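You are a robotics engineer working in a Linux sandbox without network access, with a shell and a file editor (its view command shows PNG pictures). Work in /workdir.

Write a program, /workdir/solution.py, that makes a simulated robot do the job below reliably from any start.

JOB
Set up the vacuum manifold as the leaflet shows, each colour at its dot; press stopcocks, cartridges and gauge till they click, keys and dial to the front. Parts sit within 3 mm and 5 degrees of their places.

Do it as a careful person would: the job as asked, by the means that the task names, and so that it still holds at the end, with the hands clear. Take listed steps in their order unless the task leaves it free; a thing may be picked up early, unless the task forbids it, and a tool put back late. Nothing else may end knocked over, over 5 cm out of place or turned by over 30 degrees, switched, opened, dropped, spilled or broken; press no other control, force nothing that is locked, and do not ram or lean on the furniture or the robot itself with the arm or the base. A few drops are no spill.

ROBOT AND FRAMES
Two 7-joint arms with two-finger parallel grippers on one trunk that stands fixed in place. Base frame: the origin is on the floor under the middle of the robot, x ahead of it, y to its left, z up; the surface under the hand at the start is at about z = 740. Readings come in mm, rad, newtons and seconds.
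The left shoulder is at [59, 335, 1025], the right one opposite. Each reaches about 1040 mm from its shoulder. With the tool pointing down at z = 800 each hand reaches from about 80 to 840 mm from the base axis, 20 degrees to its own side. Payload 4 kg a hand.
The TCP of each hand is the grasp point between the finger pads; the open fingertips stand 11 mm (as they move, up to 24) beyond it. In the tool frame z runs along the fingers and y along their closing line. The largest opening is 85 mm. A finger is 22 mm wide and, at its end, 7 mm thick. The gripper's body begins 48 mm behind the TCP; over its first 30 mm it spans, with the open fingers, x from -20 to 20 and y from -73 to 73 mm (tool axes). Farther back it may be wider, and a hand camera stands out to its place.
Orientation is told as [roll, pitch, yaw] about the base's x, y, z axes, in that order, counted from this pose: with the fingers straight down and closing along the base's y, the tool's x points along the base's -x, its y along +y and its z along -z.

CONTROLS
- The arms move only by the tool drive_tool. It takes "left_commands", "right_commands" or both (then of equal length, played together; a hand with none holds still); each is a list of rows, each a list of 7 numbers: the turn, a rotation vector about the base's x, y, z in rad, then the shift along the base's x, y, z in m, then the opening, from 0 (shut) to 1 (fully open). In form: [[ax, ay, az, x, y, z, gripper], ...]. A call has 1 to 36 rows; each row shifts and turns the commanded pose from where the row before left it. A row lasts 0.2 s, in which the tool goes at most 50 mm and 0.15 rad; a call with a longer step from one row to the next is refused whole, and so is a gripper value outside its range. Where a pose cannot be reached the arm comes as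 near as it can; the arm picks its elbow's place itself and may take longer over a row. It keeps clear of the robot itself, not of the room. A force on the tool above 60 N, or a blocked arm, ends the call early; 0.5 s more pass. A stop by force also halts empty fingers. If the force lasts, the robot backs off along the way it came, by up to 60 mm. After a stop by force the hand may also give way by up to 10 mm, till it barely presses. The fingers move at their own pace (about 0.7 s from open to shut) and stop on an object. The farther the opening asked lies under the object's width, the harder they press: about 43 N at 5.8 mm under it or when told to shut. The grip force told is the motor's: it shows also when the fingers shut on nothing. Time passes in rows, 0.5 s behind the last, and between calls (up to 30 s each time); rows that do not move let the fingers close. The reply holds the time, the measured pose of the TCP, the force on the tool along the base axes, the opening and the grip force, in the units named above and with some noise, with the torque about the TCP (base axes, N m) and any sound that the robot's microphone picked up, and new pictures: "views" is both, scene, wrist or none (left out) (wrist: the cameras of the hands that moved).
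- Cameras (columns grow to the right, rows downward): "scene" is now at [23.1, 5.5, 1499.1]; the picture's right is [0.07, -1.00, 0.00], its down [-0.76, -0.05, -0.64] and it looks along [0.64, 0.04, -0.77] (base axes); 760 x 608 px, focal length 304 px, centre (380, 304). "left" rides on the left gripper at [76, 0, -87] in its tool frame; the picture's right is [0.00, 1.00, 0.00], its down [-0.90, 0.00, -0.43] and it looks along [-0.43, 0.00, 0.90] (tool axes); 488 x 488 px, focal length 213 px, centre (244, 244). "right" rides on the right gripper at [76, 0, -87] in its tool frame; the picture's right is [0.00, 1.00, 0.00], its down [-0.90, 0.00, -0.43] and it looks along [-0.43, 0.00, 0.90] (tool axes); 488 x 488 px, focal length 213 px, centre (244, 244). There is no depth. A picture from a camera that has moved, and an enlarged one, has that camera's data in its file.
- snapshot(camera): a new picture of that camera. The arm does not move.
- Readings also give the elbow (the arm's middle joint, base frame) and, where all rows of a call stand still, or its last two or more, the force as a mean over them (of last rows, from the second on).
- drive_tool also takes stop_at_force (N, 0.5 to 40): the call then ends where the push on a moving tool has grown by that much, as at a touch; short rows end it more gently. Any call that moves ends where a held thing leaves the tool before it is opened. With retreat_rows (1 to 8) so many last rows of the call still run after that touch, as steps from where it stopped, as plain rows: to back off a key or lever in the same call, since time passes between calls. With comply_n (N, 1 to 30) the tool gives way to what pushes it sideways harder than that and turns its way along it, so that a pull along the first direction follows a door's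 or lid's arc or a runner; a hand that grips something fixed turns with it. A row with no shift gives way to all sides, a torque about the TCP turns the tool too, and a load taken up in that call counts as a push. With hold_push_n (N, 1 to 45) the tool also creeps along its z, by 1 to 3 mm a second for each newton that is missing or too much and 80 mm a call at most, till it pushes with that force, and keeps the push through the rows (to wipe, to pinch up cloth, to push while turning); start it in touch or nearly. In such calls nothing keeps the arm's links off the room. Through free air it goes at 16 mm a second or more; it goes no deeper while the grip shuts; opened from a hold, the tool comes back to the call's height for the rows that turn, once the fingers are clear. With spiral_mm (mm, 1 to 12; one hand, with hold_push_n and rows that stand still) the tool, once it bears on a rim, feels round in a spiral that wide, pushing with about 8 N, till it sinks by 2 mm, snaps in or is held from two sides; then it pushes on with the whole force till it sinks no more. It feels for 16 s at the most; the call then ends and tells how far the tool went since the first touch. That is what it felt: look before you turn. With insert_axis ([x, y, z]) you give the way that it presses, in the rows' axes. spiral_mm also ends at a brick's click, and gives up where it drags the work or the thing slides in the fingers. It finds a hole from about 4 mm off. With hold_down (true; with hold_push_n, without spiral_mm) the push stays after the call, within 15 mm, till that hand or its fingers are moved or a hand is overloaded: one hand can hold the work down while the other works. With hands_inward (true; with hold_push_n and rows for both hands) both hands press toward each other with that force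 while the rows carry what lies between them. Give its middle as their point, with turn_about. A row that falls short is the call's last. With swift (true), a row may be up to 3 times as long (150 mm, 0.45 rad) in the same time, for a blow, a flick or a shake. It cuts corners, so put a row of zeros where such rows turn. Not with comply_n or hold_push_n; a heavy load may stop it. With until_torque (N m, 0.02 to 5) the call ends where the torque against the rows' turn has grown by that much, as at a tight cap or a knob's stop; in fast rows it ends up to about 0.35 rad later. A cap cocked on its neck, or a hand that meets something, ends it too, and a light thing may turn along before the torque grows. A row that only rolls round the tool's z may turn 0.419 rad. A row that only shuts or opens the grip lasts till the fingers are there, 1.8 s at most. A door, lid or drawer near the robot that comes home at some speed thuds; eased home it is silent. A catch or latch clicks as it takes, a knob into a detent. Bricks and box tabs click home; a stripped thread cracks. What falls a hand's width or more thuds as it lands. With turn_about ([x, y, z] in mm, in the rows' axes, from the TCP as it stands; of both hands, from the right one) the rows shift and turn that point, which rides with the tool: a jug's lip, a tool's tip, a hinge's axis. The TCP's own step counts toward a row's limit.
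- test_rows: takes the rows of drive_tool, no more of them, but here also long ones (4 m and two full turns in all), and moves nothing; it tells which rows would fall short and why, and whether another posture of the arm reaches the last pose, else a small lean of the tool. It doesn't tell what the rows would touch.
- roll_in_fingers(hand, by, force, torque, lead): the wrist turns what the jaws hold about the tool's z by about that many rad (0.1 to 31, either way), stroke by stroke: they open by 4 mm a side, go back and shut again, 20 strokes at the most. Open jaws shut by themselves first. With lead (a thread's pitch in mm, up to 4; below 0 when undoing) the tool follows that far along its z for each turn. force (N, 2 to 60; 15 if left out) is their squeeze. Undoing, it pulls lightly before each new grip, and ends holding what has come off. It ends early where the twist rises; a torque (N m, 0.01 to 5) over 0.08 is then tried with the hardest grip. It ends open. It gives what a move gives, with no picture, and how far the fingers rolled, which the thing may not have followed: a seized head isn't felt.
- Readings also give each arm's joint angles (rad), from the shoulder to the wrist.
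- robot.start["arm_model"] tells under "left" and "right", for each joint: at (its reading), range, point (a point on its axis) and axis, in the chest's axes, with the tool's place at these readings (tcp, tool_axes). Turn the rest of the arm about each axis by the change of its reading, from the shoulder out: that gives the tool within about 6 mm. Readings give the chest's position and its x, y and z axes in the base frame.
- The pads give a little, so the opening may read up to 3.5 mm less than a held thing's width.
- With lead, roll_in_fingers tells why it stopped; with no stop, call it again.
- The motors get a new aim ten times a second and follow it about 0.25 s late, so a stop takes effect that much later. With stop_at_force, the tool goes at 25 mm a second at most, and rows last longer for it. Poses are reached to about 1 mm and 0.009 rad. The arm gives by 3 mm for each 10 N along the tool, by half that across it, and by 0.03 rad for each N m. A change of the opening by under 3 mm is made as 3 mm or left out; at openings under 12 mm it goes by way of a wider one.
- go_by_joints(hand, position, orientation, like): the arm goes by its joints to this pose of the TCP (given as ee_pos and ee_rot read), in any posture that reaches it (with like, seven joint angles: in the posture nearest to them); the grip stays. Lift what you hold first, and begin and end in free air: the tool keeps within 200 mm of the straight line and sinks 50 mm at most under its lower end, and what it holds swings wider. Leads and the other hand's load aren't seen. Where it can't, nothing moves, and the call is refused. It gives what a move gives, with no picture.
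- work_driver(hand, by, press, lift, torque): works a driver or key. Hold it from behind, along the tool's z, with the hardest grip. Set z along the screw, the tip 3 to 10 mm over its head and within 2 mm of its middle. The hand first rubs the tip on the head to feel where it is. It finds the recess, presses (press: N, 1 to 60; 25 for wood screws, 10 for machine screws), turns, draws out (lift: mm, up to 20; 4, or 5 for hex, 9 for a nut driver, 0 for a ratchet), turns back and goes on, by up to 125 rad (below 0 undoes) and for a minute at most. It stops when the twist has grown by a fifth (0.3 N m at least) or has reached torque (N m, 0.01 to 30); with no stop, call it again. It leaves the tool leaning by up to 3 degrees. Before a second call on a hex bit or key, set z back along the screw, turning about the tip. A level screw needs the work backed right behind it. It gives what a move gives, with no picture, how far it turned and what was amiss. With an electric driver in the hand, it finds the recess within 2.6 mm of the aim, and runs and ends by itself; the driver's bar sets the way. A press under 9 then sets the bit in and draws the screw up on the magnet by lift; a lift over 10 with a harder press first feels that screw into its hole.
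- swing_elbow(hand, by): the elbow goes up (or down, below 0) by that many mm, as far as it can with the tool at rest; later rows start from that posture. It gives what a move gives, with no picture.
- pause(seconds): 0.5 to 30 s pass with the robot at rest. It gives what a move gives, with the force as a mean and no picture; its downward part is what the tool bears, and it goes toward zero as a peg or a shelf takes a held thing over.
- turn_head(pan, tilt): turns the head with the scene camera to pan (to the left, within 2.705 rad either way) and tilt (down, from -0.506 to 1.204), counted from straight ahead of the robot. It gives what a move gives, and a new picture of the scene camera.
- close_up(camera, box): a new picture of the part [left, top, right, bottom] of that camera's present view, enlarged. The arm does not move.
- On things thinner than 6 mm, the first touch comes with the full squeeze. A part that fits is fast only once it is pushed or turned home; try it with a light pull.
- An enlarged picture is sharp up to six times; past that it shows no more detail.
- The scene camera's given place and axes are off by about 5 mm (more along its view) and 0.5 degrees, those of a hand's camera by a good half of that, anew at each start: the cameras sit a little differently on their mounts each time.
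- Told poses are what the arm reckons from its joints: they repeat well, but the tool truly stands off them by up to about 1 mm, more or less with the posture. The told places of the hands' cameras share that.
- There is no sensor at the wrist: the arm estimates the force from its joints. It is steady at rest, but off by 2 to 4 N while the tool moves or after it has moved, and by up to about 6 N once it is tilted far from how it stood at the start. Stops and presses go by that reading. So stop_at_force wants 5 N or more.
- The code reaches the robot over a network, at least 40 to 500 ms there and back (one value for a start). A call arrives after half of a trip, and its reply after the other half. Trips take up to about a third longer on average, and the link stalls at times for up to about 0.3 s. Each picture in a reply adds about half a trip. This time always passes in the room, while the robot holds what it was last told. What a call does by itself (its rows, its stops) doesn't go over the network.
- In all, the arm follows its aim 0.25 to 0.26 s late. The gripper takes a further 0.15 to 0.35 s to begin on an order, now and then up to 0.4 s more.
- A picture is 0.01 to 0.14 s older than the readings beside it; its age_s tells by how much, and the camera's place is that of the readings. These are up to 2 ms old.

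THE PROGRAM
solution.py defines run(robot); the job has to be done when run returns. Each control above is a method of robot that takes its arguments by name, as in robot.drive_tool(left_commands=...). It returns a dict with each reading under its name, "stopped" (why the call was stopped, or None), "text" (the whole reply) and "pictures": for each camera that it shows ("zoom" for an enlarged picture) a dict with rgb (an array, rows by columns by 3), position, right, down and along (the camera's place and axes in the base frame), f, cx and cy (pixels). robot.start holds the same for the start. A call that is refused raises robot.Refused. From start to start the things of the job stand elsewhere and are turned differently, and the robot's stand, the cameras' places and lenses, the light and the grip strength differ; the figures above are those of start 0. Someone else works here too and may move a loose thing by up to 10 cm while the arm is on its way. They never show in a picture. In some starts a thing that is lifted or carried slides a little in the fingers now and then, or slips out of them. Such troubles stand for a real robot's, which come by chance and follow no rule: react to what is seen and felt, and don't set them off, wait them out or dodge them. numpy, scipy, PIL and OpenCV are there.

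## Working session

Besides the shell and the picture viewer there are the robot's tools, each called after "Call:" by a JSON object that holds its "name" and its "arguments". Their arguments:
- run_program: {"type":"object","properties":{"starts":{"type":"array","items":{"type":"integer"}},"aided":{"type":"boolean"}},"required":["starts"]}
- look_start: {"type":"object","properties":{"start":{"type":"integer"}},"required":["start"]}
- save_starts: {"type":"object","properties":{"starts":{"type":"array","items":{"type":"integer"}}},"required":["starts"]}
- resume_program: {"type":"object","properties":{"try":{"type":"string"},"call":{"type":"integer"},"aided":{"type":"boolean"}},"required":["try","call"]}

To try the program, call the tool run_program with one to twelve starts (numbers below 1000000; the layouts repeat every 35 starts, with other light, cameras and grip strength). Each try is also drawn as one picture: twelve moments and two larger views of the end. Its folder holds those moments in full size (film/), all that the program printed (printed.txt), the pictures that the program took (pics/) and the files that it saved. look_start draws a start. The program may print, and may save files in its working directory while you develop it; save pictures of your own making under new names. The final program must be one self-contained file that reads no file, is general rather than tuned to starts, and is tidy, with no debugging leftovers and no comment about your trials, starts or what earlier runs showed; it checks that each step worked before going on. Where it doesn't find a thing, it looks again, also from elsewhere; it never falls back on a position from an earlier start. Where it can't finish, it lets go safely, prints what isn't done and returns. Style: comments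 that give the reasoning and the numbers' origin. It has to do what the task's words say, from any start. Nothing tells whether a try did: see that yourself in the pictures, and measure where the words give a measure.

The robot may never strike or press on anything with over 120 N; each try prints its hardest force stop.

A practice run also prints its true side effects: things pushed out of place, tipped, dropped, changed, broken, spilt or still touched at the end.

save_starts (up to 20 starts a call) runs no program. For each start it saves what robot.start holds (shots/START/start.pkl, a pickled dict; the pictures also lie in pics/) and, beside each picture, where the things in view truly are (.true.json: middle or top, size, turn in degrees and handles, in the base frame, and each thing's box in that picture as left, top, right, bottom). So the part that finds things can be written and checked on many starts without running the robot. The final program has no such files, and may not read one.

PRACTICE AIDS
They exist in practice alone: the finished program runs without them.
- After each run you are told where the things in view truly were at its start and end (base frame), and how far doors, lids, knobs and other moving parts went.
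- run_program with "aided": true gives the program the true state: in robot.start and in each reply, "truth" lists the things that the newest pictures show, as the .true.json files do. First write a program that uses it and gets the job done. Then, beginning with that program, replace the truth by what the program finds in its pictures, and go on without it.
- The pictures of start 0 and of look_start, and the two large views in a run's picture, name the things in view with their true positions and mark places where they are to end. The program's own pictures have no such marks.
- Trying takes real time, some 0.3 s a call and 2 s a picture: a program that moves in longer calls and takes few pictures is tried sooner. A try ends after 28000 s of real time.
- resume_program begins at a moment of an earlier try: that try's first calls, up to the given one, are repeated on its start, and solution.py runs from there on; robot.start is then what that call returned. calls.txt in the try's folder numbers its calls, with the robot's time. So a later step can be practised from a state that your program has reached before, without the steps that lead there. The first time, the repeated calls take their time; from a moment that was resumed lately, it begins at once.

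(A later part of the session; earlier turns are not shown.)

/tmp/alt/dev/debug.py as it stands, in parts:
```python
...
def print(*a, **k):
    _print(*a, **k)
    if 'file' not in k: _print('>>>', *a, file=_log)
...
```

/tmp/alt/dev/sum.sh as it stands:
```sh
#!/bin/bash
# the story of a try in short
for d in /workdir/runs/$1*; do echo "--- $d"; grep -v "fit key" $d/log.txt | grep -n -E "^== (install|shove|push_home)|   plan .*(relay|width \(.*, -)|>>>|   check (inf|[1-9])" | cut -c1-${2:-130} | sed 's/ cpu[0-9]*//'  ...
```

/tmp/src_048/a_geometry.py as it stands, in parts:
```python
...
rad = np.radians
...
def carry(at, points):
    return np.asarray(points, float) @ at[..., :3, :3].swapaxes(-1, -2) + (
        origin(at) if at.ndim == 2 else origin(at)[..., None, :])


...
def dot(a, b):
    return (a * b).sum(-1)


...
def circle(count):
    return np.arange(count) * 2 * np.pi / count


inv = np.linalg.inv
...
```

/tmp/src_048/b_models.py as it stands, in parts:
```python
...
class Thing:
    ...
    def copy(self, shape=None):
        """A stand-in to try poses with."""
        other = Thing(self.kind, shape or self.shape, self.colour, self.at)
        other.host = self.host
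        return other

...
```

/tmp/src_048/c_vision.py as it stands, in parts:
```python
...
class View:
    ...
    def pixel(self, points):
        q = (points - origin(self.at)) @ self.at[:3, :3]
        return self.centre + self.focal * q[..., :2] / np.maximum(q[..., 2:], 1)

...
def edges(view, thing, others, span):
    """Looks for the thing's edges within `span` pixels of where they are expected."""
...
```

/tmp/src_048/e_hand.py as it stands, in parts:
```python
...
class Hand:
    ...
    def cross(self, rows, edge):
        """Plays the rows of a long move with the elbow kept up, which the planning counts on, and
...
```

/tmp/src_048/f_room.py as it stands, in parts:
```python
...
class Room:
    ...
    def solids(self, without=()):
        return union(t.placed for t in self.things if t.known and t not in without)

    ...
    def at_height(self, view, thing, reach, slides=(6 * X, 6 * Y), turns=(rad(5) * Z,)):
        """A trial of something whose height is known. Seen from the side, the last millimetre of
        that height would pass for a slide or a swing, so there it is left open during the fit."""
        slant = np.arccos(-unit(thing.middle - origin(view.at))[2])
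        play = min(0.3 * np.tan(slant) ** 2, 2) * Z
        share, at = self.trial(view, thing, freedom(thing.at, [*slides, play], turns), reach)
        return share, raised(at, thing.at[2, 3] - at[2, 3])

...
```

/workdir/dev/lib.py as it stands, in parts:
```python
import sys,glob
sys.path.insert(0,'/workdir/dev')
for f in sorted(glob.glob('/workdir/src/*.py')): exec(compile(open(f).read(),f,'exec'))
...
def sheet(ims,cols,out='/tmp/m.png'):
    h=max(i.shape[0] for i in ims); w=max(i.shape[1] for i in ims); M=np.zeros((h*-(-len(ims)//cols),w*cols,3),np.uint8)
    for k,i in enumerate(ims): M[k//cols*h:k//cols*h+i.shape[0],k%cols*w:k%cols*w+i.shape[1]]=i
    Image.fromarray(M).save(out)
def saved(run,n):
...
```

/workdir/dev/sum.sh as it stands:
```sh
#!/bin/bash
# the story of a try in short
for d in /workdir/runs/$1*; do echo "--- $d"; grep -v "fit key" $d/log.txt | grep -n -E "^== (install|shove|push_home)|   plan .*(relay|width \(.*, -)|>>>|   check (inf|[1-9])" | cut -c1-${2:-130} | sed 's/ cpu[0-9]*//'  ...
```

Call:
{"name": "run_program", "arguments": {"starts": [74,80,81,82,83,85,86,87,88,89], "aided": true}}

```text
start 74: the program ran to its end; ended at 1427 s after 677 calls; force stops 0; side effects: none; picture: runs/048_start74/film.png
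truly, at the start (base frame, mm): manifold base middle [662.0, 186.0, 759.0], turned -95.0 degrees; red catch vial middle [919.0, -55.0, 766.0], turned -98.0 degrees; yellow catch vial middle [798.0, 254.0, 766.0], turned -178.0 degrees; green catch vial middle [757.0, 63.0, 766.0], turned -58.0 degrees; blue catch vial middle [554.0, 233.0, 766.0], turned -39.0 degrees; black catch vial middle [786.0, 340.0, 766.0], turned 155.0 degrees; glass chamber middle [508.0, 390.0, 775.0], turned 113.0 degrees; manifold top plate middle [745.0, 506.0, 754.0], turned -77.0 degrees; red luer stopcock middle [537.0, -60.0, 765.0], turned -62.0 degrees; red silica cartridge middle [708.0, -205.0, 780.0], turned -95.0 degrees; yellow luer stopcock middle [576.0, -134.0, 765.0], turned -62.0 degrees; yellow silica cartridge middle [716.0, -121.0, 780.0], turned -95.0 degrees; green luer stopcock middle [518.0, -22.0, 765.0], turned -62.0 degrees; green silica cartridge middle [720.0, -79.0, 780.0], turned -95.0 degrees; blue luer stopcock middle [596.0, -171.0, 765.0], turned -62.0 degrees; blue silica cartridge middle [724.0, -37.0, 780.0], turned -95.0 degrees
truly, at the end (base frame, mm): manifold base middle [662.0, 186.0, 759.0], turned -95.0 degrees; glass chamber middle [664.0, 196.0, 789.0], turned 85.0 degrees; manifold top plate middle [664.0, 196.0, 833.0], turned -95.0 degrees; red luer stopcock middle [666.0, 284.0, 854.0], turned -93.0 degrees; red silica cartridge middle [671.0, 284.0, 894.0], turned -169.0 degrees; yellow luer stopcock middle [663.0, 250.0, 854.0], turned -95.0 degrees; yellow silica cartridge middle [669.0, 250.0, 894.0], turned -173.0 degrees; green luer stopcock middle [661.0, 216.0, 854.0], turned -95.0 degrees; green silica cartridge middle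 [666.0, 216.0, 894.0], turned -93.0 degrees; blue luer stopcock middle [658.0, 183.0, 854.0], turned -96.0 degrees; blue silica cartridge middle [663.0, 182.0, 894.0], turned -95.0 degrees; black luer stopcock middle [655.0, 149.0, 854.0], turned -95.0 degrees; black silica cartridge middle [660.0, 148.0, 894.0], turned -169.0 degrees; vacuum gauge middle [656.0, 106.0, 871.0], turned -95.0 degrees; stopcock block middle [569.0, -109.0, 748.0], turned -62.0 degrees; cartridge block middle [716.0, -121.0, 748.0], turned -95.0 degrees
the manifold is set up

start 80: the program ran to its end; ended at 1405 s after 692 calls; force stops 0; side effects: none; picture: runs/048_start80/film.png
truly, at the start (base frame, mm): manifold base middle [584.0, 136.0, 759.0], turned -92.0 degrees; red catch vial middle [627.0, 357.0, 766.0], turned 52.0 degrees; yellow catch vial middle [742.0, -24.0, 766.0], turned -106.0 degrees; green catch vial middle [773.0, 237.0, 766.0], turned 122.0 degrees; blue catch vial middle [764.0, -140.0, 766.0], turned 170.0 degrees; black catch vial middle [468.0, 67.0, 766.0], turned 101.0 degrees; glass chamber middle [366.0, 449.0, 775.0], turned -163.0 degrees; manifold top plate middle [774.0, 417.0, 754.0], turned 150.0 degrees; red luer stopcock middle [437.0, -95.0, 765.0], turned -105.0 degrees; red silica cartridge middle [580.0, -249.0, 780.0], turned -82.0 degrees; yellow luer stopcock middle [416.0, -176.0, 765.0], turned -105.0 degrees; yellow silica cartridge middle [568.0, -166.0, 780.0], turned -82.0 degrees; green luer stopcock middle [448.0, -54.0, 765.0], turned -105.0 degrees; green silica cartridge middle [562.0, -125.0, 780.0], turned -82.0 degrees; blue luer stopcock middle [405.0, -217.0, 765.0], turned -105.0 degrees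; blue silica cartridge middle [557.0, -83.0, 780.0], turned -82.0 degrees
truly, at the end (base frame, mm): manifold base middle [584.0, 136.0, 759.0], turned -92.0 degrees; glass chamber middle [584.0, 146.0, 789.0], turned 88.0 degrees; manifold top plate middle [585.0, 146.0, 833.0], turned -92.0 degrees; red luer stopcock middle [583.0, 235.0, 854.0], turned -92.0 degrees; red silica cartridge middle [588.0, 235.0, 894.0], turned -92.0 degrees; yellow luer stopcock middle [582.0, 201.0, 854.0], turned -91.0 degrees; yellow silica cartridge middle [587.0, 200.0, 894.0], turned -179.0 degrees; green luer stopcock middle [581.0, 167.0, 854.0], turned -92.0 degrees; green silica cartridge middle [586.0, 167.0, 894.0], turned -78.0 degrees; blue luer stopcock middle [579.0, 133.0, 854.0], turned -93.0 degrees; blue silica cartridge middle [584.0, 132.0, 894.0], turned -32.0 degrees; black luer stopcock middle [578.0, 99.0, 854.0], turned -93.0 degrees; black silica cartridge middle [583.0, 99.0, 894.0], turned -33.0 degrees; vacuum gauge middle [582.0, 57.0, 871.0], turned -92.0 degrees; stopcock block middle [428.0, -152.0, 748.0], turned -105.0 degrees; cartridge block middle [568.0, -166.0, 748.0], turned -82.0 degrees
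the plate is not where it was
moved: plate
the manifold is set up

start 81: the program ran to its end; ended at 1168 s after 646 calls; force stops 1, the hardest at 60 N; side effects: none; picture: runs/048_start81/film.png
truly, at the start (base frame, mm): manifold base middle [548.0, 179.0, 759.0], turned -90.0 degrees; red catch vial middle [782.0, 18.0, 766.0], turned 173.0 degrees; yellow catch vial middle [672.0, 162.0, 766.0], turned 40.0 degrees; green catch vial middle [721.0, 219.0, 766.0], turned -110.0 degrees; blue catch vial middle [750.0, 59.0, 766.0], turned 116.0 degrees; black catch vial middle [421.0, 51.0, 766.0], turned 170.0 degrees; glass chamber middle [499.0, 465.0, 775.0], turned 111.0 degrees; manifold top plate middle [721.0, 445.0, 754.0], turned 94.0 degrees; red luer stopcock middle [444.0, -62.0, 765.0], turned -98.0 degrees; red silica cartridge middle [621.0, -246.0, 780.0], turned -82.0 degrees; yellow luer stopcock middle [432.0, -145.0, 765.0], turned -98.0 degrees; yellow silica cartridge middle [609.0, -163.0, 780.0], turned -82.0 degrees; green luer stopcock middle [450.0, -20.0, 765.0], turned -98.0 degrees; green silica cartridge middle [603.0, -121.0, 780.0], turned -82.0 degrees; blue luer stopcock middle [426.0, -187.0, 765.0], turned -98.0 degrees; blue silica cartridge middle [597.0, -79.0, 780.0], turned -82.0 degrees
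truly, at the end (base frame, mm): manifold base middle [548.0, 179.0, 759.0], turned -90.0 degrees; glass chamber middle [548.0, 189.0, 789.0], turned 90.0 degrees; manifold top plate middle [548.0, 189.0, 833.0], turned -90.0 degrees; red luer stopcock middle [543.0, 277.0, 854.0], turned -88.0 degrees; red silica cartridge middle [548.0, 277.0, 894.0], turned -120.0 degrees; yellow luer stopcock middle [543.0, 243.0, 854.0], turned -89.0 degrees; yellow silica cartridge middle [548.0, 243.0, 894.0], turned -90.0 degrees; green luer stopcock middle [543.0, 209.0, 854.0], turned -90.0 degrees; green silica cartridge middle [548.0, 209.0, 894.0], turned -106.0 degrees; blue luer stopcock middle [543.0, 175.0, 854.0], turned -90.0 degrees; blue silica cartridge middle [548.0, 175.0, 894.0], turned -60.0 degrees; black luer stopcock middle [543.0, 141.0, 854.0], turned -90.0 degrees; black silica cartridge middle [548.0, 141.0, 894.0], turned 165.0 degrees; vacuum gauge middle [548.0, 99.0, 871.0], turned -90.0 degrees; stopcock block middle [441.0, -120.0, 748.0], turned -98.0 degrees; cartridge block middle [609.0, -162.0, 748.0], turned -82.0 degrees
the manifold is set up

start 82: the program ran to its end; ended at 1322 s after 679 calls; force stops 0; side effects: none; picture: runs/048_start82/film.png
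truly, at the start (base frame, mm): manifold base middle [516.0, 101.0, 759.0], turned 171.0 degrees; red catch vial middle [589.0, 224.0, 766.0], turned 103.0 degrees; yellow catch vial middle [498.0, 257.0, 766.0], turned 52.0 degrees; green catch vial middle [762.0, -26.0, 766.0], turned 165.0 degrees; blue catch vial middle [453.0, 240.0, 766.0], turned -56.0 degrees; black catch vial middle [715.0, 297.0, 766.0], turned 98.0 degrees; glass chamber middle [445.0, 404.0, 775.0], turned -108.0 degrees; manifold top plate middle [589.0, 500.0, 754.0], turned 98.0 degrees; red luer stopcock middle [532.0, -101.0, 765.0], turned -95.0 degrees; red silica cartridge middle [666.0, -198.0, 780.0], turned -75.0 degrees; yellow luer stopcock middle [525.0, -184.0, 765.0], turned -95.0 degrees; yellow silica cartridge middle [644.0, -117.0, 780.0], turned -75.0 degrees; green luer stopcock middle [536.0, -59.0, 765.0], turned -95.0 degrees; green silica cartridge middle [634.0, -76.0, 780.0], turned -75.0 degrees; blue luer stopcock middle [521.0, -226.0, 765.0], turned -95.0 degrees; blue silica cartridge middle [623.0, -35.0, 780.0], turned -75.0 degrees
truly, at the end (base frame, mm): manifold base middle [516.0, 101.0, 759.0], turned 171.0 degrees; glass chamber middle [526.0, 99.0, 789.0], turned 171.0 degrees; manifold top plate middle [526.0, 99.0, 833.0], turned 171.0 degrees; red silica cartridge middle [613.0, 86.0, 894.0], turned -69.0 degrees; yellow luer stopcock middle [580.0, 96.0, 854.0], turned 172.0 degrees; yellow silica cartridge middle [579.0, 91.0, 895.0], turned -173.0 degrees; green luer stopcock middle [546.0, 101.0, 854.0], turned 171.0 degrees; green silica cartridge middle [545.0, 96.0, 894.0], turned 170.0 degrees; blue luer stopcock middle [513.0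, 107.0, 854.0], turned 172.0 degrees; blue silica cartridge middle [512.0, 101.0, 894.0], turned -99.0 degrees; black luer stopcock middle [479.0, 112.0, 854.0], turned 171.0 degrees; black silica cartridge middle [478.0, 107.0, 894.0], turned -24.0 degrees; vacuum gauge middle [437.0, 113.0, 871.0], turned 173.0 degrees; stopcock block middle [532.0, -159.0, 748.0], turned -95.0 degrees; cartridge block middle [644.0, -117.0, 748.0], turned -75.0 degrees
moved: chamber
the manifold is set up

start 83: the program ran to its end; ended at 1315 s after 666 calls; force stops 0; side effects: none; picture: runs/048_start83/film.png
truly, at the start (base frame, mm): manifold base middle [369.0, 123.0, 759.0], turned -170.0 degrees; red catch vial middle [678.0, 61.0, 766.0], turned 23.0 degrees; yellow catch vial middle [614.0, 80.0, 766.0], turned 6.0 degrees; green catch vial middle [735.0, -173.0, 766.0], turned 76.0 degrees; blue catch vial middle [642.0, 313.0, 766.0], turned 16.0 degrees; black catch vial middle [556.0, 143.0, 766.0], turned -73.0 degrees; glass chamber middle [421.0, 375.0, 775.0], turned -39.0 degrees; manifold top plate middle [632.0, 472.0, 754.0], turned -65.0 degrees; red luer stopcock middle [480.0, -102.0, 765.0], turned -66.0 degrees; red silica cartridge middle [629.0, -264.0, 780.0], turned -92.0 degrees; yellow luer stopcock middle [514.0, -179.0, 765.0], turned -66.0 degrees; yellow silica cartridge middle [633.0, -180.0, 780.0], turned -92.0 degrees; green luer stopcock middle [463.0, -64.0, 765.0], turned -66.0 degrees; green silica cartridge middle [634.0, -138.0, 780.0], turned -92.0 degrees; blue luer stopcock middle [531.0, -217.0, 765.0], turned -66.0 degrees; blue silica cartridge middle [636.0, -96.0, 780.0], turned -92.0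 degrees
truly, at the end (base frame, mm): manifold base middle [369.0, 123.0, 759.0], turned -170.0 degrees; glass chamber middle [379.0, 125.0, 789.0], turned 10.0 degrees; manifold top plate middle [379.0, 125.0, 833.0], turned -170.0 degrees; red luer stopcock middle [465.0, 145.0, 854.0], turned -169.0 degrees; red silica cartridge middle [466.0, 140.0, 894.0], turned -170.0 degrees; yellow luer stopcock middle [431.0, 139.0, 854.0], turned -169.0 degrees; yellow silica cartridge middle [432.0, 134.0, 894.0], turned 122.0 degrees; green luer stopcock middle [398.0, 134.0, 854.0], turned -171.0 degrees; green silica cartridge middle [399.0, 129.0, 894.0], turned 129.0 degrees; blue luer stopcock middle [364.0, 128.0, 854.0], turned -170.0 degrees; blue silica cartridge middle [365.0, 123.0, 894.0], turned 129.0 degrees; black luer stopcock middle [331.0, 122.0, 854.0], turned -170.0 degrees; black silica cartridge middle [332.0, 117.0, 894.0], turned 161.0 degrees; vacuum gauge middle [290.0, 110.0, 871.0], turned -170.0 degrees; stopcock block middle [508.0, -154.0, 748.0], turned -66.0 degrees; cartridge block middle [633.0, -180.0, 748.0], turned -92.0 degrees
the blue stopcock does not go to its place held like this
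the manifold is set up

start 85: the program ran to its end; ended at 1183 s after 657 calls; force stops 0; side effects: none; picture: runs/048_start85/film.png
truly, at the start (base frame, mm): manifold base middle [424.0, 139.0, 759.0], turned -9.0 degrees; red catch vial middle [361.0, -168.0, 766.0], turned -1.0 degrees; yellow catch vial middle [670.0, 57.0, 766.0], turned -38.0 degrees; green catch vial middle [557.0, -51.0, 766.0], turned 124.0 degrees; blue catch vial middle [378.0, 11.0, 766.0], turned -54.0 degrees; black catch vial middle [777.0, -250.0, 766.0], turned -43.0 degrees; glass chamber middle [516.0, 487.0, 775.0], turned 87.0 degrees; manifold top plate middle [672.0, 474.0, 754.0], turned 141.0 degrees; red luer stopcock middle [563.0, -169.0, 765.0], turned -90.0 degrees; red silica cartridge middle [674.0, -233.0, 780.0], turned -82.0 degrees; yellow luer stopcock middle [564.0, -253.0, 765.0], turned -90.0 degrees; yellow silica cartridge middle [663.0, -150.0, 780.0], turned -82.0 degrees; green luer stopcock middle [563.0, -127.0, 765.0], turned -90.0 degrees; green silica cartridge middle [657.0, -108.0, 780.0], turned -82.0 degrees; blue luer stopcock middle [564.0, -295.0, 765.0], turned -90.0 degrees; blue silica cartridge middle [651.0, -67.0, 780.0], turned -82.0 degrees
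truly, at the end (base frame, mm): manifold base middle [424.0, 139.0, 759.0], turned -9.0 degrees; red catch vial middle [327.0, 155.0, 787.0], turned -27.0 degrees; yellow catch vial middle [360.0, 149.0, 787.0], turned -159.0 degrees; green catch vial middle [395.0, 144.0, 787.0], turned 18.0 degrees; blue catch vial middle [428.0, 138.0, 787.0], turned -79.0 degrees; black catch vial middle [461.0, 133.0, 787.0], turned -38.0 degrees; glass chamber middle [414.0, 140.0, 789.0], turned -9.0 degrees; manifold top plate middle [414.0, 140.0, 833.0], turned -9.0 degrees; red luer stopcock middle [326.0, 149.0, 854.0], turned -10.0 degrees; red silica cartridge middle [327.0, 154.0, 894.0], turned -12.0 degrees; yellow luer stopcock middle [360.0, 144.0, 854.0], turned -9.0 degrees; yellow silica cartridge middle [361.0, 148.0, 894.0], turned 5.0 degrees; green luer stopcock middle [393.0, 138.0, 854.0], turned -8.0 degrees; green silica cartridge middle [394.0, 143.0, 894.0], turned -100.0 degrees; blue luer stopcock middle [427.0, 133.0, 854.0], turned -8.0 degrees; blue silica cartridge middle [428.0, 138.0, 894.0], turned -70.0 degrees
the chamber is not where it was
moved: chamber
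the manifold is set up

start 86: the program ran to its end; ended at 1097 s after 651 calls; force stops 0; side effects: none; picture: runs/048_start86/film.png
truly, at the start (base frame, mm): manifold base middle [463.0, 112.0, 759.0], turned 164.0 degrees; red catch vial middle [647.0, 68.0, 766.0], turned -145.0 degrees; yellow catch vial middle [610.0, 323.0, 766.0], turned -124.0 degrees; green catch vial middle [643.0, 273.0, 766.0], turned 1.0 degrees; blue catch vial middle [703.0, 97.0, 766.0], turned 53.0 degrees; black catch vial middle [567.0, 300.0, 766.0], turned -95.0 degrees; glass chamber middle [416.0, 325.0, 775.0], turned -8.0 degrees; manifold top plate middle [765.0, 455.0, 754.0], turned 129.0 degrees; red luer stopcock middle [471.0, -90.0, 765.0], turned -63.0 degrees; red silica cartridge middle [720.0, -210.0, 780.0], turned -96.0 degrees; yellow luer stopcock middle [509.0, -165.0, 765.0], turned -63.0 degrees; yellow silica cartridge middle [730.0, -126.0, 780.0], turned -96.0 degrees; green luer stopcock middle [452.0, -53.0, 765.0], turned -63.0 degrees; green silica cartridge middle [734.0, -85.0, 780.0], turned -96.0 degrees; blue luer stopcock middle [528.0, -203.0, 765.0], turned -63.0 degrees; blue silica cartridge middle [739.0, -43.0, 780.0], turned -96.0 degrees
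truly, at the end (base frame, mm): manifold base middle [463.0, 112.0, 759.0], turned 164.0 degrees; glass chamber middle [473.0, 109.0, 789.0], turned -17.0 degrees; manifold top plate middle [473.0, 108.0, 833.0], turned 163.0 degrees; red luer stopcock middle [559.0, 88.0, 854.0], turned 163.0 degrees; red silica cartridge middle [558.0, 83.0, 894.0], turned -47.0 degrees; yellow luer stopcock middle [527.0, 98.0, 854.0], turned 163.0 degrees; yellow silica cartridge middle [525.0, 93.0, 894.0], turned 64.0 degrees; green luer stopcock middle [494.0, 108.0, 854.0], turned 164.0 degrees; green silica cartridge middle [492.0, 103.0, 894.0], turned 160.0 degrees; blue luer stopcock middle [461.0, 117.0, 854.0], turned 164.0 degrees; blue silica cartridge middle [460.0, 112.0, 894.0], turned 73.0 degrees; black luer stopcock middle [429.0, 127.0, 854.0], turned 163.0 degrees; black silica cartridge middle [427.0, 122.0, 894.0], turned 103.0 degrees; vacuum gauge middle [387.0, 134.0, 871.0], turned 164.0 degrees; stopcock block middle [502.0, -139.0, 748.0], turned -63.0 degrees; cartridge block middle [730.0, -126.0, 748.0], turned -96.0 degrees
the manifold is set up

start 87: the program ran to its end; ended at 1277 s after 665 calls; force stops 0; side effects: none; picture: runs/048_start87/film.png
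truly, at the start (base frame, mm): manifold base middle [422.0, 64.0, 759.0], turned 170.0 degrees; red catch vial middle [452.0, -73.0, 766.0], turned 100.0 degrees; yellow catch vial middle [522.0, 209.0, 766.0], turned 73.0 degrees; green catch vial middle [801.0, -222.0, 766.0], turned -88.0 degrees; blue catch vial middle [660.0, 229.0, 766.0], turned -127.0 degrees; black catch vial middle [733.0, 113.0, 766.0], turned -151.0 degrees; glass chamber middle [411.0, 285.0, 775.0], turned 89.0 degrees; manifold top plate middle [677.0, 422.0, 754.0], turned 22.0 degrees; red luer stopcock middle [531.0, -128.0, 765.0], turned -85.0 degrees; red silica cartridge middle [623.0, -272.0, 780.0], turned -90.0 degrees; yellow luer stopcock middle [538.0, -212.0, 765.0], turned -85.0 degrees; yellow silica cartridge middle [623.0, -188.0, 780.0], turned -90.0 degrees; green luer stopcock middle [527.0, -86.0, 765.0], turned -85.0 degrees; green silica cartridge middle [623.0, -146.0, 780.0], turned -90.0 degrees; blue luer stopcock middle [541.0, -254.0, 765.0], turned -85.0 degrees; blue silica cartridge middle [623.0, -104.0, 780.0], turned -90.0 degrees
truly, at the end (base frame, mm): manifold base middle [422.0, 64.0, 759.0], turned 170.0 degrees; glass chamber middle [432.0, 61.0, 789.0], turned -10.0 degrees; manifold top plate middle [432.0, 61.0, 833.0], turned 170.0 degrees; red luer stopcock middle [520.0, 51.0, 854.0], turned 169.0 degrees; red silica cartridge middle [519.0, 46.0, 894.0], turned -26.0 degrees; yellow luer stopcock middle [486.0, 57.0, 854.0], turned 171.0 degrees; yellow silica cartridge middle [486.0, 52.0, 894.0], turned 96.0 degrees; green luer stopcock middle [453.0, 63.0, 854.0], turned 170.0 degrees; green silica cartridge middle [452.0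, 58.0, 894.0], turned 126.0 degrees; blue luer stopcock middle [420.0, 69.0, 854.0], turned 170.0 degrees; blue silica cartridge middle [419.0, 64.0, 894.0], turned -176.0 degrees; black luer stopcock middle [386.0, 75.0, 854.0], turned 170.0 degrees; black silica cartridge middle [385.0, 70.0, 894.0], turned 170.0 degrees; vacuum gauge middle [344.0, 77.0, 871.0], turned 170.0 degrees; stopcock block middle [541.0, -186.0, 748.0], turned -85.0 degrees; cartridge block middle [623.0, -188.0, 748.0], turned -90.0 degrees
the manifold is set up

start 88: the program ran to its end; ended at 2000 s after 1148 calls; force stops 0; side effects: none; picture: runs/048_start88/film.png
truly, at the start (base frame, mm): manifold base middle [654.0, 181.0, 759.0], turned -89.0 degrees; red catch vial middle [619.0, 374.0, 766.0], turned -45.0 degrees; yellow catch vial middle [635.0, 427.0, 766.0], turned -5.0 degrees; green catch vial middle [479.0, -7.0, 766.0], turned 91.0 degrees; blue catch vial middle [559.0, 148.0, 766.0], turned -43.0 degrees; black catch vial middle [859.0, 89.0, 766.0], turned -136.0 degrees; glass chamber middle [563.0, 526.0, 775.0], turned 91.0 degrees; manifold top plate middle [791.0, 501.0, 754.0], turned -81.0 degrees; red luer stopcock middle [613.0, -72.0, 765.0], turned -86.0 degrees; red silica cartridge middle [750.0, -222.0, 780.0], turned -88.0 degrees; yellow luer stopcock middle [619.0, -156.0, 765.0], turned -86.0 degrees; yellow silica cartridge middle [748.0, -138.0, 780.0], turned -88.0 degrees; green luer stopcock middle [611.0, -30.0, 765.0], turned -86.0 degrees; green silica cartridge middle [747.0, -96.0, 780.0], turned -88.0 degrees; blue luer stopcock middle [621.0, -198.0, 765.0], turned -86.0 degrees; blue silica cartridge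 middle [746.0, -54.0, 780.0], turned -88.0 degrees
truly, at the end (base frame, mm): manifold base middle [654.0, 181.0, 759.0], turned -89.0 degrees; glass chamber middle [654.0, 191.0, 789.0], turned -89.0 degrees; manifold top plate middle [653.0, 192.0, 833.0], turned -89.0 degrees; red luer stopcock middle [647.0, 279.0, 854.0], turned -88.0 degrees; red silica cartridge middle [653.0, 280.0, 894.0], turned -117.0 degrees; yellow luer stopcock middle [648.0, 245.0, 854.0], turned -88.0 degrees; yellow silica cartridge middle [653.0, 246.0, 894.0], turned -119.0 degrees; green luer stopcock middle [648.0, 211.0, 854.0], turned -89.0 degrees; green silica cartridge middle [653.0, 212.0, 894.0], turned 116.0 degrees; blue luer stopcock middle [648.0, 177.0, 854.0], turned -89.0 degrees; blue silica cartridge middle [654.0, 178.0, 894.0], turned -121.0 degrees; black luer stopcock middle [649.0, 144.0, 854.0], turned -90.0 degrees; black silica cartridge middle [654.0, 144.0, 894.0], turned -165.0 degrees; vacuum gauge middle [654.0, 102.0, 871.0], turned -89.0 degrees; stopcock block middle [622.0, -131.0, 748.0], turned -86.0 degrees
the plate does not meet the rim of its place
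the green cartridge does not go in
the green cartridge does not go in
the green cartridge does not go in
the green cartridge does not go in
the green cartridge does not go in
the green cartridge does not go in
the green cartridge does not go in
the green cartridge does not go to its place held like this
the manifold is set up

start 89: the program ran to its end; ended at 1251 s after 683 calls; force stops 0; side effects: none; picture: runs/048_start89/film.png
truly, at the start (base frame, mm): manifold base middle [430.0, 237.0, 759.0], turned 100.0 degrees; red catch vial middle [733.0, 10.0, 766.0], turned -178.0 degrees; yellow catch vial middle [593.0, 481.0, 766.0], turned 16.0 degrees; green catch vial middle [361.0, 7.0, 766.0], turned -48.0 degrees; blue catch vial middle [620.0, 268.0, 766.0], turned -5.0 degrees; black catch vial middle [680.0, 36.0, 766.0], turned 52.0 degrees; glass chamber middle [464.0, 539.0, 775.0], turned -47.0 degrees; manifold top plate middle [688.0, 495.0, 754.0], turned 97.0 degrees; red luer stopcock middle [537.0, -72.0, 765.0], turned -88.0 degrees; red silica cartridge middle [661.0, -217.0, 780.0], turned -81.0 degrees; yellow luer stopcock middle [539.0, -156.0, 765.0], turned -88.0 degrees; yellow silica cartridge middle [648.0, -134.0, 780.0], turned -81.0 degrees; green luer stopcock middle [535.0, -30.0, 765.0], turned -88.0 degrees; green silica cartridge middle [641.0, -92.0, 780.0], turned -81.0 degrees; blue luer stopcock middle [540.0, -198.0, 765.0], turned -88.0 degrees; blue silica cartridge middle [634.0, -51.0, 780.0], turned -81.0 degrees
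truly, at the end (base frame, mm): manifold base middle [430.0, 237.0, 759.0], turned 100.0 degrees; glass chamber middle [432.0, 228.0, 789.0], turned -80.0 degrees; manifold top plate middle [433.0, 228.0, 833.0], turned 100.0 degrees; red luer stopcock middle [453.0, 142.0, 854.0], turned 100.0 degrees; red silica cartridge middle [448.0, 141.0, 894.0], turned -60.0 degrees; yellow luer stopcock middle [447.0, 175.0, 854.0], turned 100.0 degrees; yellow silica cartridge middle [442.0, 175.0, 894.0], turned 101.0 degrees; green luer stopcock middle [441.0, 209.0, 854.0], turned 99.0 degrees; green silica cartridge middle [436.0, 208.0, 894.0], turned 69.0 degrees; blue luer stopcock middle [435.0, 242.0, 854.0], turned 100.0 degrees; blue silica cartridge middle [430.0, 241.0, 894.0], turned 115.0 degrees; black luer stopcock middle [429.0, 276.0, 854.0], turned 100.0 degrees; black silica cartridge middle [424.0, 275.0, 894.0], turned 25.0 degrees; vacuum gauge middle [417.0, 316.0, 871.0], turned 102.0 degrees; stopcock block middle [543.0, -130.0, 748.0], turned -88.0 degrees; cartridge block middle [648.0, -134.0, 748.0], turned -81.0 degrees
the manifold is set up
```

```bash
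cd /workdir; dev/sum.sh 048_start88; n=$(grep -n "== install green cartridge" runs/048_start88/log.txt | head -1 | cut -d: -f1); sed -n "$n,$((n+125))p" runs/048_start88/log.txt | sed 's/ q \[[^]]*\]//' | cut -c1-175
```

```text
--- /workdir/runs/048_start88
 1 431:== install plate
 1 498:>>> the plate does not meet the rim of its place
 1 829:== install blue stopcock
 2 832:   plan right cost 8.3 width (13.6, 21) spot (0, 0, 25.8) lean 0 relay [616. -31. 748.] tilt 0
 1 853:   plan right cost 6.1 width (13.6, 21) spot (0, 0, 25.8) lean 0 relay [616. -31. 748.] tilt 0
 1 958:== install gauge
 1 1040:== push_home gauge
 1 1146:== install blue cartridge
 1 1226:== push_home blue cartridge
 1 1260:== install green cartridge
 2 1325:>>> the green cartridge does not go in
 1 1375:   plan left cost 8.1 width (15, 27) spot (0, 0, 15) lean 37 relay [747. -54. 748.] tilt 0
 1 1410:>>> the green cartridge does not go in
 1 1412:   plan left cost 11.4 width (15, 27) spot (0, 0, 15) lean 37 relay [747. -97. 748.] tilt 0
 1 1448:>>> the green cartridge does not go in
 2 1485:   plan left cost 16.5 width (20.8, 28) spot (62, 0, -7) lean 90 relay [504. 290. 750.] tilt 90
 1 1505:   plan left cost 10.2 width (20.8, 28) spot (62, 0, -7) lean 90 relay [504. 290. 750.] tilt 90
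 2 1516:   plan left cost 15.1 width (15, 27) spot (36, 0, -7) lean 45 relay [752. -54. 748.] tilt 0
 1 1536:   plan left cost 11.7 width (15, 27) spot (36, 0, -7) lean 45 relay [752. -54. 748.] tilt 0
 1 1663:>>> the green cartridge does not go in
 1 1665:   plan left cost 11.1 width (15, 27) spot (36, 0, -7) lean 38 relay [751. -54. 748.] tilt 0
 1 1788:>>> the green cartridge does not go in
 1 1790:   plan left cost 14.3 width (15, 27) spot (36, 0, -7) lean 38 relay [ 759. -106.  748.] tilt 0
 1 1902:>>> the green cartridge does not go in
 1 1904:   plan left cost 13.5 width (15, 27) spot (36, 0, -7) lean 38 relay [ 768. -116.  748.] tilt 0
 1 1916:>>> the green cartridge does not go to its place held like this
 2 1958:   plan left cost 17.8 width (15, 27) spot (36, 0, -5.5) lean 45 relay [796. -89. 748.] tilt 0
 1 1982:   plan left cost 14.1 width (15, 27) spot (36, 0, -5.5) lean 45 relay [796. -89. 748.] tilt 0
 1 2155:== install red cartridge
 1 2227:== push_home red cartridge
 1 2267:>>> the manifold is set up
== install green cartridge cpu151
== pick green cartridge cpu151
== plan green cartridge cpu151
   plan left cost 2.9 width (15, 27) spot (0, 0, 15) lean 30 direct
561 t1010 l drive 14 [  95.8 -222.3 -114.1] at [698.6, -46.0, 841.5] F [-0.7, 0.4, -2.0] w 26.8 0.1
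562 snapshot {'camera': 'left'}
   fit green cartridge q0.70 d [-1.7 -0.7 -0. ] [0.  0.  0.6] at [746.3 -96.9 748.5] -87.6 | err [-0.7 -0.9 -0.2] yaw 0.0 tilt 0/0
   search green cartridge 121 0.44 [747.  -97.2 748.5]
   fit green cartridge q0.70 d [-0.7  0.3 -0. ] [0.  0.  2.1] at [746.3 -96.9 748.5] -86.2 | err [-0.7 -0.9 -0.2] yaw 0.0 tilt 0/0
== plan green cartridge cpu151
   plan left cost 2.9 width (15, 27) spot (0, 0, 15) lean 30 direct
563 t1014 l drive 6 [ 41.2 -40.6   8.3] at [739.1, -86.8, 848.4] F [1.0, 1.3, -1.3] w 26.8 0.0
564 close_up {'camera': 'left', 'box': [160, 197, 322, 359]}
   fit green cartridge q1.00 d [-0.4  0.1  0. ] [ 0.  0. -0.] at [745.9 -96.8 748.5] -87.6 | err [-1.1 -0.8 -0.2] yaw 0.0 tilt 0/0
565 t1015 l drive 1 [0.2 0.3 1.4] at [739.0, -86.3, 849.3] F [0.1, -0.6, -1.9] w 26.8 0.0
566 t1018 l drive 12 [  0.    0.  -59.1] at [739.7, -86.0, 790.8] F [0.3, 0.0, -1.1] w 26.8 0.0
567 t1019 l drive 1 [0. 0. 0.] at [739.6, -86.0, 790.7] F [0.5, -0.1, -1.1] w 15.6 37.2
568 close_up {'camera': 'left', 'box': [161, 206, 323, 368]}
   fit green cartridge q0.50 d [ 0.4 -0.5  0. ] [-0. -0.  0.] at [746.7 -97.1 748.5] -87.3 | err [-0.3 -2.1 -0.2] yaw 0.0 tilt 0/0
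569 t1021 l drive 3 [ 0.  0. 12.] at [739.4, -85.9, 803.1] F [0.1, 0.0, -1.2] w 15.6 36.6
== plan green cartridge cpu152
   plan left cost 0.7 width (15, 27) spot (0, 0, 15) lean 30 direct
== approach left cpu152
570 t1026 l drive 24 [-81.5 309.3 124.7] at [657.8, 223.3, 927.7] F [0.8, -0.7, 0.4] w 15.6 36.8
571 t1027 l swing 1 [0 0 0] at [657.9, 222.8, 927.2] F [0.3, -0.4, -0.4] w 15.6 36.9
572 close_up {'camera': 'left', 'box': [159, 205, 324, 370]}
   fit plate q0.96 d [0.1 0.2 0. ] [ 0.  0. -0.] at [652.8 190.2 819. ] -89.5 | err [-1.2 -0.8  0. ] yaw 0.5 tilt 0/0
== feel left cpu152
   rim [658.  223.6 912.2]
573 t1029 l drive 1 [0.1 0.9 0. ] at [657.8, 224.0, 927.3] F [-0.6, -0.5, -1.5] w 15.6 36.6
574 t1032 l drive 14 [  0.    0.  -27.1] at [658.1, 223.7, 912.3] F [1.0, 0.0, 0.8] w 15.6 37.1 stopped in row 12 (left hand): the force on the tool changed by as much as was 
   rim [652.5 223.6 912.3]
575 t1033 l drive 2 [0. 0. 4.] at [658.4, 223.5, 916.5] F [-0.7, -0.4, -0.6] w 15.6 36.9
576 close_up {'camera': 'left', 'box': [159, 204, 323, 368]}
   fit plate q1.00 d [ 0.1 -0.4  0. ] [ 0.  0. -0.] at [652.9 189.9 819. ] -89.5 | err [-1.1 -1.1  0. ] yaw 0.5 tilt 0/0
   fit green cartridge q0.68 d [-0.2 -0.1 -0. ] [ 0.1  0.  -0. ] at [658.6 210.2 874.2] -119.2 | err [-0.5 -1.8  0.5] yaw 0.0 tilt 0/0
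   fit green cartridge q0.68 d [-0.2 -0.2 -0. ] [-0. -0. -0.] at [658.6 210.1 874.2] -119.2 | err [-0.5 -1.9  0.5] yaw 0.0 tilt 0/0
   fit green cartridge q0.78 d [-0.3  7.4  0. ] [ 7.   0.1 -0. ] at [658.5 217.7 874.2] -119.4 | err [-0.6  1.9  0.2] yaw 0.0 tilt 7/0
== approach left cpu153
577 t1036 l drive 8 [-13.9  -3.   37. ] at [644.0, 221.0, 953.5] F [0.7, 0.1, -1.1] w 15.6 36.5
578 close_up {'camera': 'left', 'box': [162, 215, 324, 377]}
   fit plate q0.89 d [0.  0.4 0. ] [ 0.   0.  -0.1] at [652.9 190.2 819. ] -89.6 | err [-1.1 -0.8  0. ] yaw 0.4 tilt 0/0
== feel left cpu153
   rim [644.5 220.9 911.2]
579 t1040 l drive 19 [  0.    0.  -54.2] at [643.9, 220.8, 911.1] F [0.4, -1.0, 0.3] w 15.6 37.2 stopped in row 17 (left hand): the force on the tool changed by as much as was
   rim [650.  221.  911.1]
580 t1042 l drive 2 [0. 0. 4.] at [644.1, 220.8, 914.8] F [0.1, -1.3, -1.3] w 15.6 36.8
581 close_up {'camera': 'left', 'box': [162, 215, 324, 377]}
   fit plate q0.85 d [ 0.  -0.1  0. ] [ 0.   0.  -0.1] at [652.9 190.1 819. ] -89.7 | err [-1.1 -0.9  0. ] yaw 0.3 tilt 0/0
   fit green cartridge q0.81 d [-0.1  0.2  0. ] [-0. -0.  0.] at [646.7 210.6 873.7] -104.7 | err [-1.3  2.5 -0.1] yaw 0.0 tilt 0/7
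   fit green cartridge q0.81 d [-0.1  0.3  0. ] [ 0.1  0.  -0. ] at [646.6 210.7 873.7] -104.7 | err [-1.3  2.5 -0.1] yaw 0.0 tilt 0/7
   fit green cartridge q0.78 d [-1.4  4.8  0. ] [ 4.4  1.2 -0. ] at [645.4 215.2 873.7] -104.8 | err [-1.9  4.8 -0.2] yaw 0.0 tilt 5/7
== enter left cpu154
   rim [650.2 220.6 911.1]
582 t1043 l drive 1 [ 6.1 -0.1 -0.7] at [649.8, 221.0, 913.8] F [0.4, -1.3, -0.6] w 15.6 36.6
583 t1045 l drive 12 [  0.    0.  -21.7] at [650.0, 221.5, 910.7] F [-0.2, -1.2, 0.5] w 15.6 37.0 stopped in row 7 (left hand): the force on the tool changed by as much as was
== wiggle cpu154
584 t1050 l drive 18 [  0.   0. -12.] at [651.8, 220.8, 910.8] F [-1.7, 0.4, 17.3] w 15.6 37.1
585 t1051 l drive 2 [ 0.   0.  12.1] at [650.8, 220.6, 911.0] F [0.6, -1.3, 0.6] w 15.6 36.5
586 t1060 l drive 1 [0. 0. 0.] at [652.7, 214.6, 904.1] F [-0.2, -1.1, -0.1] w 15.6 36.6 the left tool went since the first touch: [2.4, -6.5, -6.8] stopped in row 1 (left han
587 t1062 l drive 7 [  0.   0. -12.] at [652.8, 214.8, 904.1] F [0.4, -2.1, -0.4] w 15.6 37.0 stopped in row 5 (left hand): the force on the tool changed by as much as was ask
== wiggle cpu154
588 t1066 l drive 18 [-0.  0.  4.] at [653.3, 214.2, 908.4] F [-0.5, -0.5, -0.6] w 15.6 37.1
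589 t1067 l drive 1 [0.  0.  0.3] at [653.3, 214.1, 908.1] F [-0.3, -0.5, -0.9] w 15.6 36.6
590 t1068 l drive 3 [0. 0. 9.] at [653.0, 213.8, 917.1] F [0.5, -0.8, -2.1] w 15.6 36.9
>>> the green cartridge does not go in
== plan green cartridge cpu154
   plan left cost 1.3 width (15, 27) spot (0, 0, 15) lean 37 direct
== approach left cpu154
591 t1071 l drive 8 [ 2.7  6.9 40.8] at [655.4, 221.3, 957.4] F [-0.2, -0.6, -0.8] w 15.6 36.6
592 close_up {'camera': 'left', 'box': [162, 216, 324, 378]}
   fit plate q0.74 d [ 1.  -1.9  0. ] [0.  0.  0.7] at [653.9 188.3 819. ] -89.0 | err [-1.1 -1.7  0. ] yaw -0.0 tilt 0/0
   search plate 21 0.10 [654.9 187.1 819. ]
   fit plate q0.74 d [-0.7  1.1  0. ] [0.  0.  1.7] at [654.2 188.2 819. ] -89.5 | err [-0.8 -1.8  0. ] yaw -0.5 tilt 0/0
== feel left cpu155
   rim [656.9 218.8 911.1]
593 t1073 l drive 1 [ 1.5 -2.5  0. ] at [657.2, 218.5, 958.4] F [-0.5, 0.0, -0.4] w 15.6 37.3
594 t1078 l drive 20 [  0.    0.  -59.3] at [657.8, 218.5, 904.2] F [0.5, -0.5, 1.3] w 15.6 36.6 stopped in row 20 (left hand): the force on the tool changed by as much as was
   rim [651.4 218.7 911.1]
595 t1079 l drive 3 [ 0.   0.  10.9] at [657.1, 218.7, 914.8] F [-1.3, -0.2, -1.7] w 15.6 36.8
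596 close_up {'camera': 'left', 'box': [162, 215, 324, 377]}
   fit plate q0.71 d [ 0.1  0.  -0. ] [0.  0.  0.2] at [654.3 188.2 819. ] -89.3 | err [-0.7 -1.8  0. ] yaw -0.3 tilt 0/0
   search plate 21 0.09 [655.2 189.2 819. ]
   fit green cartridge q0.76 d [ 0.   0.1 -0. ] [ 0.  0. -0.] at [659.7 208.8 873.6] -104.7 | err [-1.3  2.5 -0.1] yaw 0.0 tilt 1/7
   fit green cartridge q0.74 d [-0.   0.1 -0. ] [ 0.1  0.  -0. ] at [659.6 208.8 873.6] -104.7 | err [-1.3  2.5 -0.1] yaw 0.0 tilt 1/7
   fit green cartridge q0.79 d [-1.2  4.5 -0. ] [ 4.2  1.2 -0. ] at [658.4 213.2 873.6] -104.8 | err [-1.9  4.6 -0.2] yaw 0.0 tilt 5/7
== approach left cpu155
597 t1082 l drive 7 [-11.2  -0.1  40.9] at [646.0, 218.7, 956.0] F [0.6, -0.6, -0.5] w 15.6 36.5
598 close_up {'camera': 'left', 'box': [162, 216, 324, 378]}
   fit plate q0.92 d [-0.2  0.3  0. ] [ 0.  0. -0.] at [654.1 188.5 819. ] -89.4 | err [-0.9 -1.5  0. ] yaw -0.4 tilt 0/0
== feel left cpu156
   rim [645.6 218.9 911.1]
599 t1086 l drive 19 [  0.    0.  -56.9] at [646.0, 217.7, 910.1] F [-1.1, -0.8, 1.5] w 15.6 36.6 stopped in row 17 (left hand): the force on the tool changed by as much as wa
   rim [651.1 219.  910.1]
600 t1088 l drive 2 [0. 0. 4.] at [645.5, 218.1, 914.1] F [0.7, -1.3, -1.2] w 15.6 36.5
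601 close_up {'camera': 'left', 'box': [161, 215, 324, 378]}
   fit plate q0.92 d [ 0.3 -0.5 -0. ] [ 0.  0. -0.] at [654.4 188.  819. ] -89.4 | err [-0.6 -2.   0. ] yaw -0.4 tilt 0/0
   fit green cartridge q0.70 d [ 0.3 -0.2 -0. ] [ 0.1  0.  -0. ] at [648.6 207.4 874.1] -104.3 | err [-1.5  1.5  0.3] yaw 0.0 tilt 0/7
   fit green cartridge q0.70 d [ 0.3 -0.4 -0. ] [ 0.  0. -0.] at [648.6 207.3 874.1] -104.3 | err [-1.4  1.4  0.3] yaw 0.0 tilt 0/7
   fit green cartridge q0.79 d [-1.7  6.7 -0. ] [ 6.5  1.8 -0. ] at [646.6 214.3 874.1] -104.5 | err [-2.4  4.9  0.1] yaw 0.0 tilt 7/7
== enter left cpu156
   rim [651.2 218.8 910. ]
602 t1089 l drive 1 [ 5.7  0.8 -1. ] at [651.3, 218.6, 912.9] F [0.2, -1.9, -1.2] w 15.6 36.8
603 t1091 l drive 12 [  0.    0.  -21.8] at [652.3, 219.1, 911.0] F [-0.4, -2.6, 0.0] w 15.6 36.9 stopped in row 7 (left hand): the force on the tool changed by as much as was
== wiggle cpu157
604 t1096 l drive 18 [  0.   0. -12.] at [653.2, 220.0, 910.8] F [-2.3, 1.2, 17.7] w 15.6 37.4
605 t1096 l drive 2 [ 0.   0.  11.8] at [652.1, 219.5, 911.0] F [1.4, -0.6, 2.4] w 15.6 36.6
606 t1104 l drive 1 [0. 0. 0.] at [653.2, 216.5, 904.0] F [1.1, -0.8, 1.0] w 15.6 37.4 the left tool went since the first touch: [1.0, -3.1, -6.9] stopped in row 1 (left hand)
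607 t1105 l drive 8 [  0.    0.  -12.9] at [653.1, 216.5, 904.0] F [0.1, -0.9, 0.1] w 15.6 36.3 stopped in row 5 (left hand): the force on the tool changed by as much as was a
== wiggle cpu157
608 t1110 l drive 18 [-0.  0.  4.] at [653.4, 216.5, 907.9] F [0.8, -0.8, -1.9] w 15.6 36.7
609 t1110 l drive 1 [ 0.   0.  -0.1] at [653.5, 216.5, 908.0] F [0.8, -0.6, -1.8] w 15.6 36.4
610 t1112 l drive 3 [0. 0. 9.] at [653.1, 216.5, 916.8] F [0.5, -0.4, -1.3] w 15.6 36.9
>>> the green cartridge does not go in
== plan green cartridge cpu157
   plan left cost 8.1 width (15, 27) spot (0, 0, 15) lean 37 relay [747. -54. 748.] tilt 0
== approach left cpu157
611 t1119 l drive 30 [  85.3 -266.2 -106.2] at [738.5, -49.9, 810.3] F [-0.2, 1.0, -2.2] w 15.6 36.5
612 t1120 l swing 1 [0 0 0] at [738.7, -49.8, 810.7] F [0.5, -0.2, -1.8] w 15.6 36.9
613 close_up {'camera': 'left', 'box': [134, 193, 359, 418]}
   fit rack q0.58 d [-2.  -0.7 -0. ] [ 0.   0.  -1.2] at [ 747.3 -138.8  740. ] -89.5 
   search rack 21 0.08 [ 747.3 -136.2  740. ]
== feel left cpu157
   rim [738.3 -50.2 795.5]
614 t1122 l drive 1 [-0.4 -0.4  0. ] at [738.2, -50.2, 810.9] F [-0.8, 1.2, -1.4] w 15.6 36.8
615 t1124 l drive 14 [  0.    0.  -27.3] at [738.6, -50.5, 796.2] F [-0.2, 0.0, -0.3] w 15.6 36.9 stopped in row 11 (left hand): the force on the tool changed by as much as wa
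```

```bash
cd /workdir && cat > /tmp/r.py <<'EOF'
import sys; sys.path.insert(0,'/workdir/dev')
from lib import *
ims=[]
for n in (576,):
    v,room=saved('048_start88',n)
    t=room.by['green cartridge']; tool=room.tools[0]; closing=tool[:3,1]
    ims.append(np.clip(v.rgb,0,255).astype(np.uint8))
    for slide, swing, reach in ((0.5, 0.3, 2), (4, 5, 7)):
        share,at=room.at_height(v,t,reach,[slide*np.cross(closing,Z),0.3*closing],[rad(swing)*closing,0*Z])
        c=t.copy(); c.at=at
        im=np.clip(v.rgb,0,255).astype(np.uint8).copy()
        rest=room.solids([t])
        s=edges(v,c,rest,3); P=carry(c.at,s.points)
        miss=dot(carry(inv(v.at)@c.at,s.points),s.normals)*v.focal/carry(inv(v.at)@c.at,s.points)[:,2]
        for p,m in zip(v.pixel(P),miss): cv2.circle(im,tuple(np.round(p).astype(int).tolist()),1,(255,0,255) if abs(m)<1.5 else (255,255,0),-1)
        print(share,len(P),s.sought); ims.append(im)
sheet(ims,3)
EOF
python3 /tmp/r.py
```

```text
0.6633030779372243 50 39.99999999999999
0.7687110187110189 53 39.99999999999999
```

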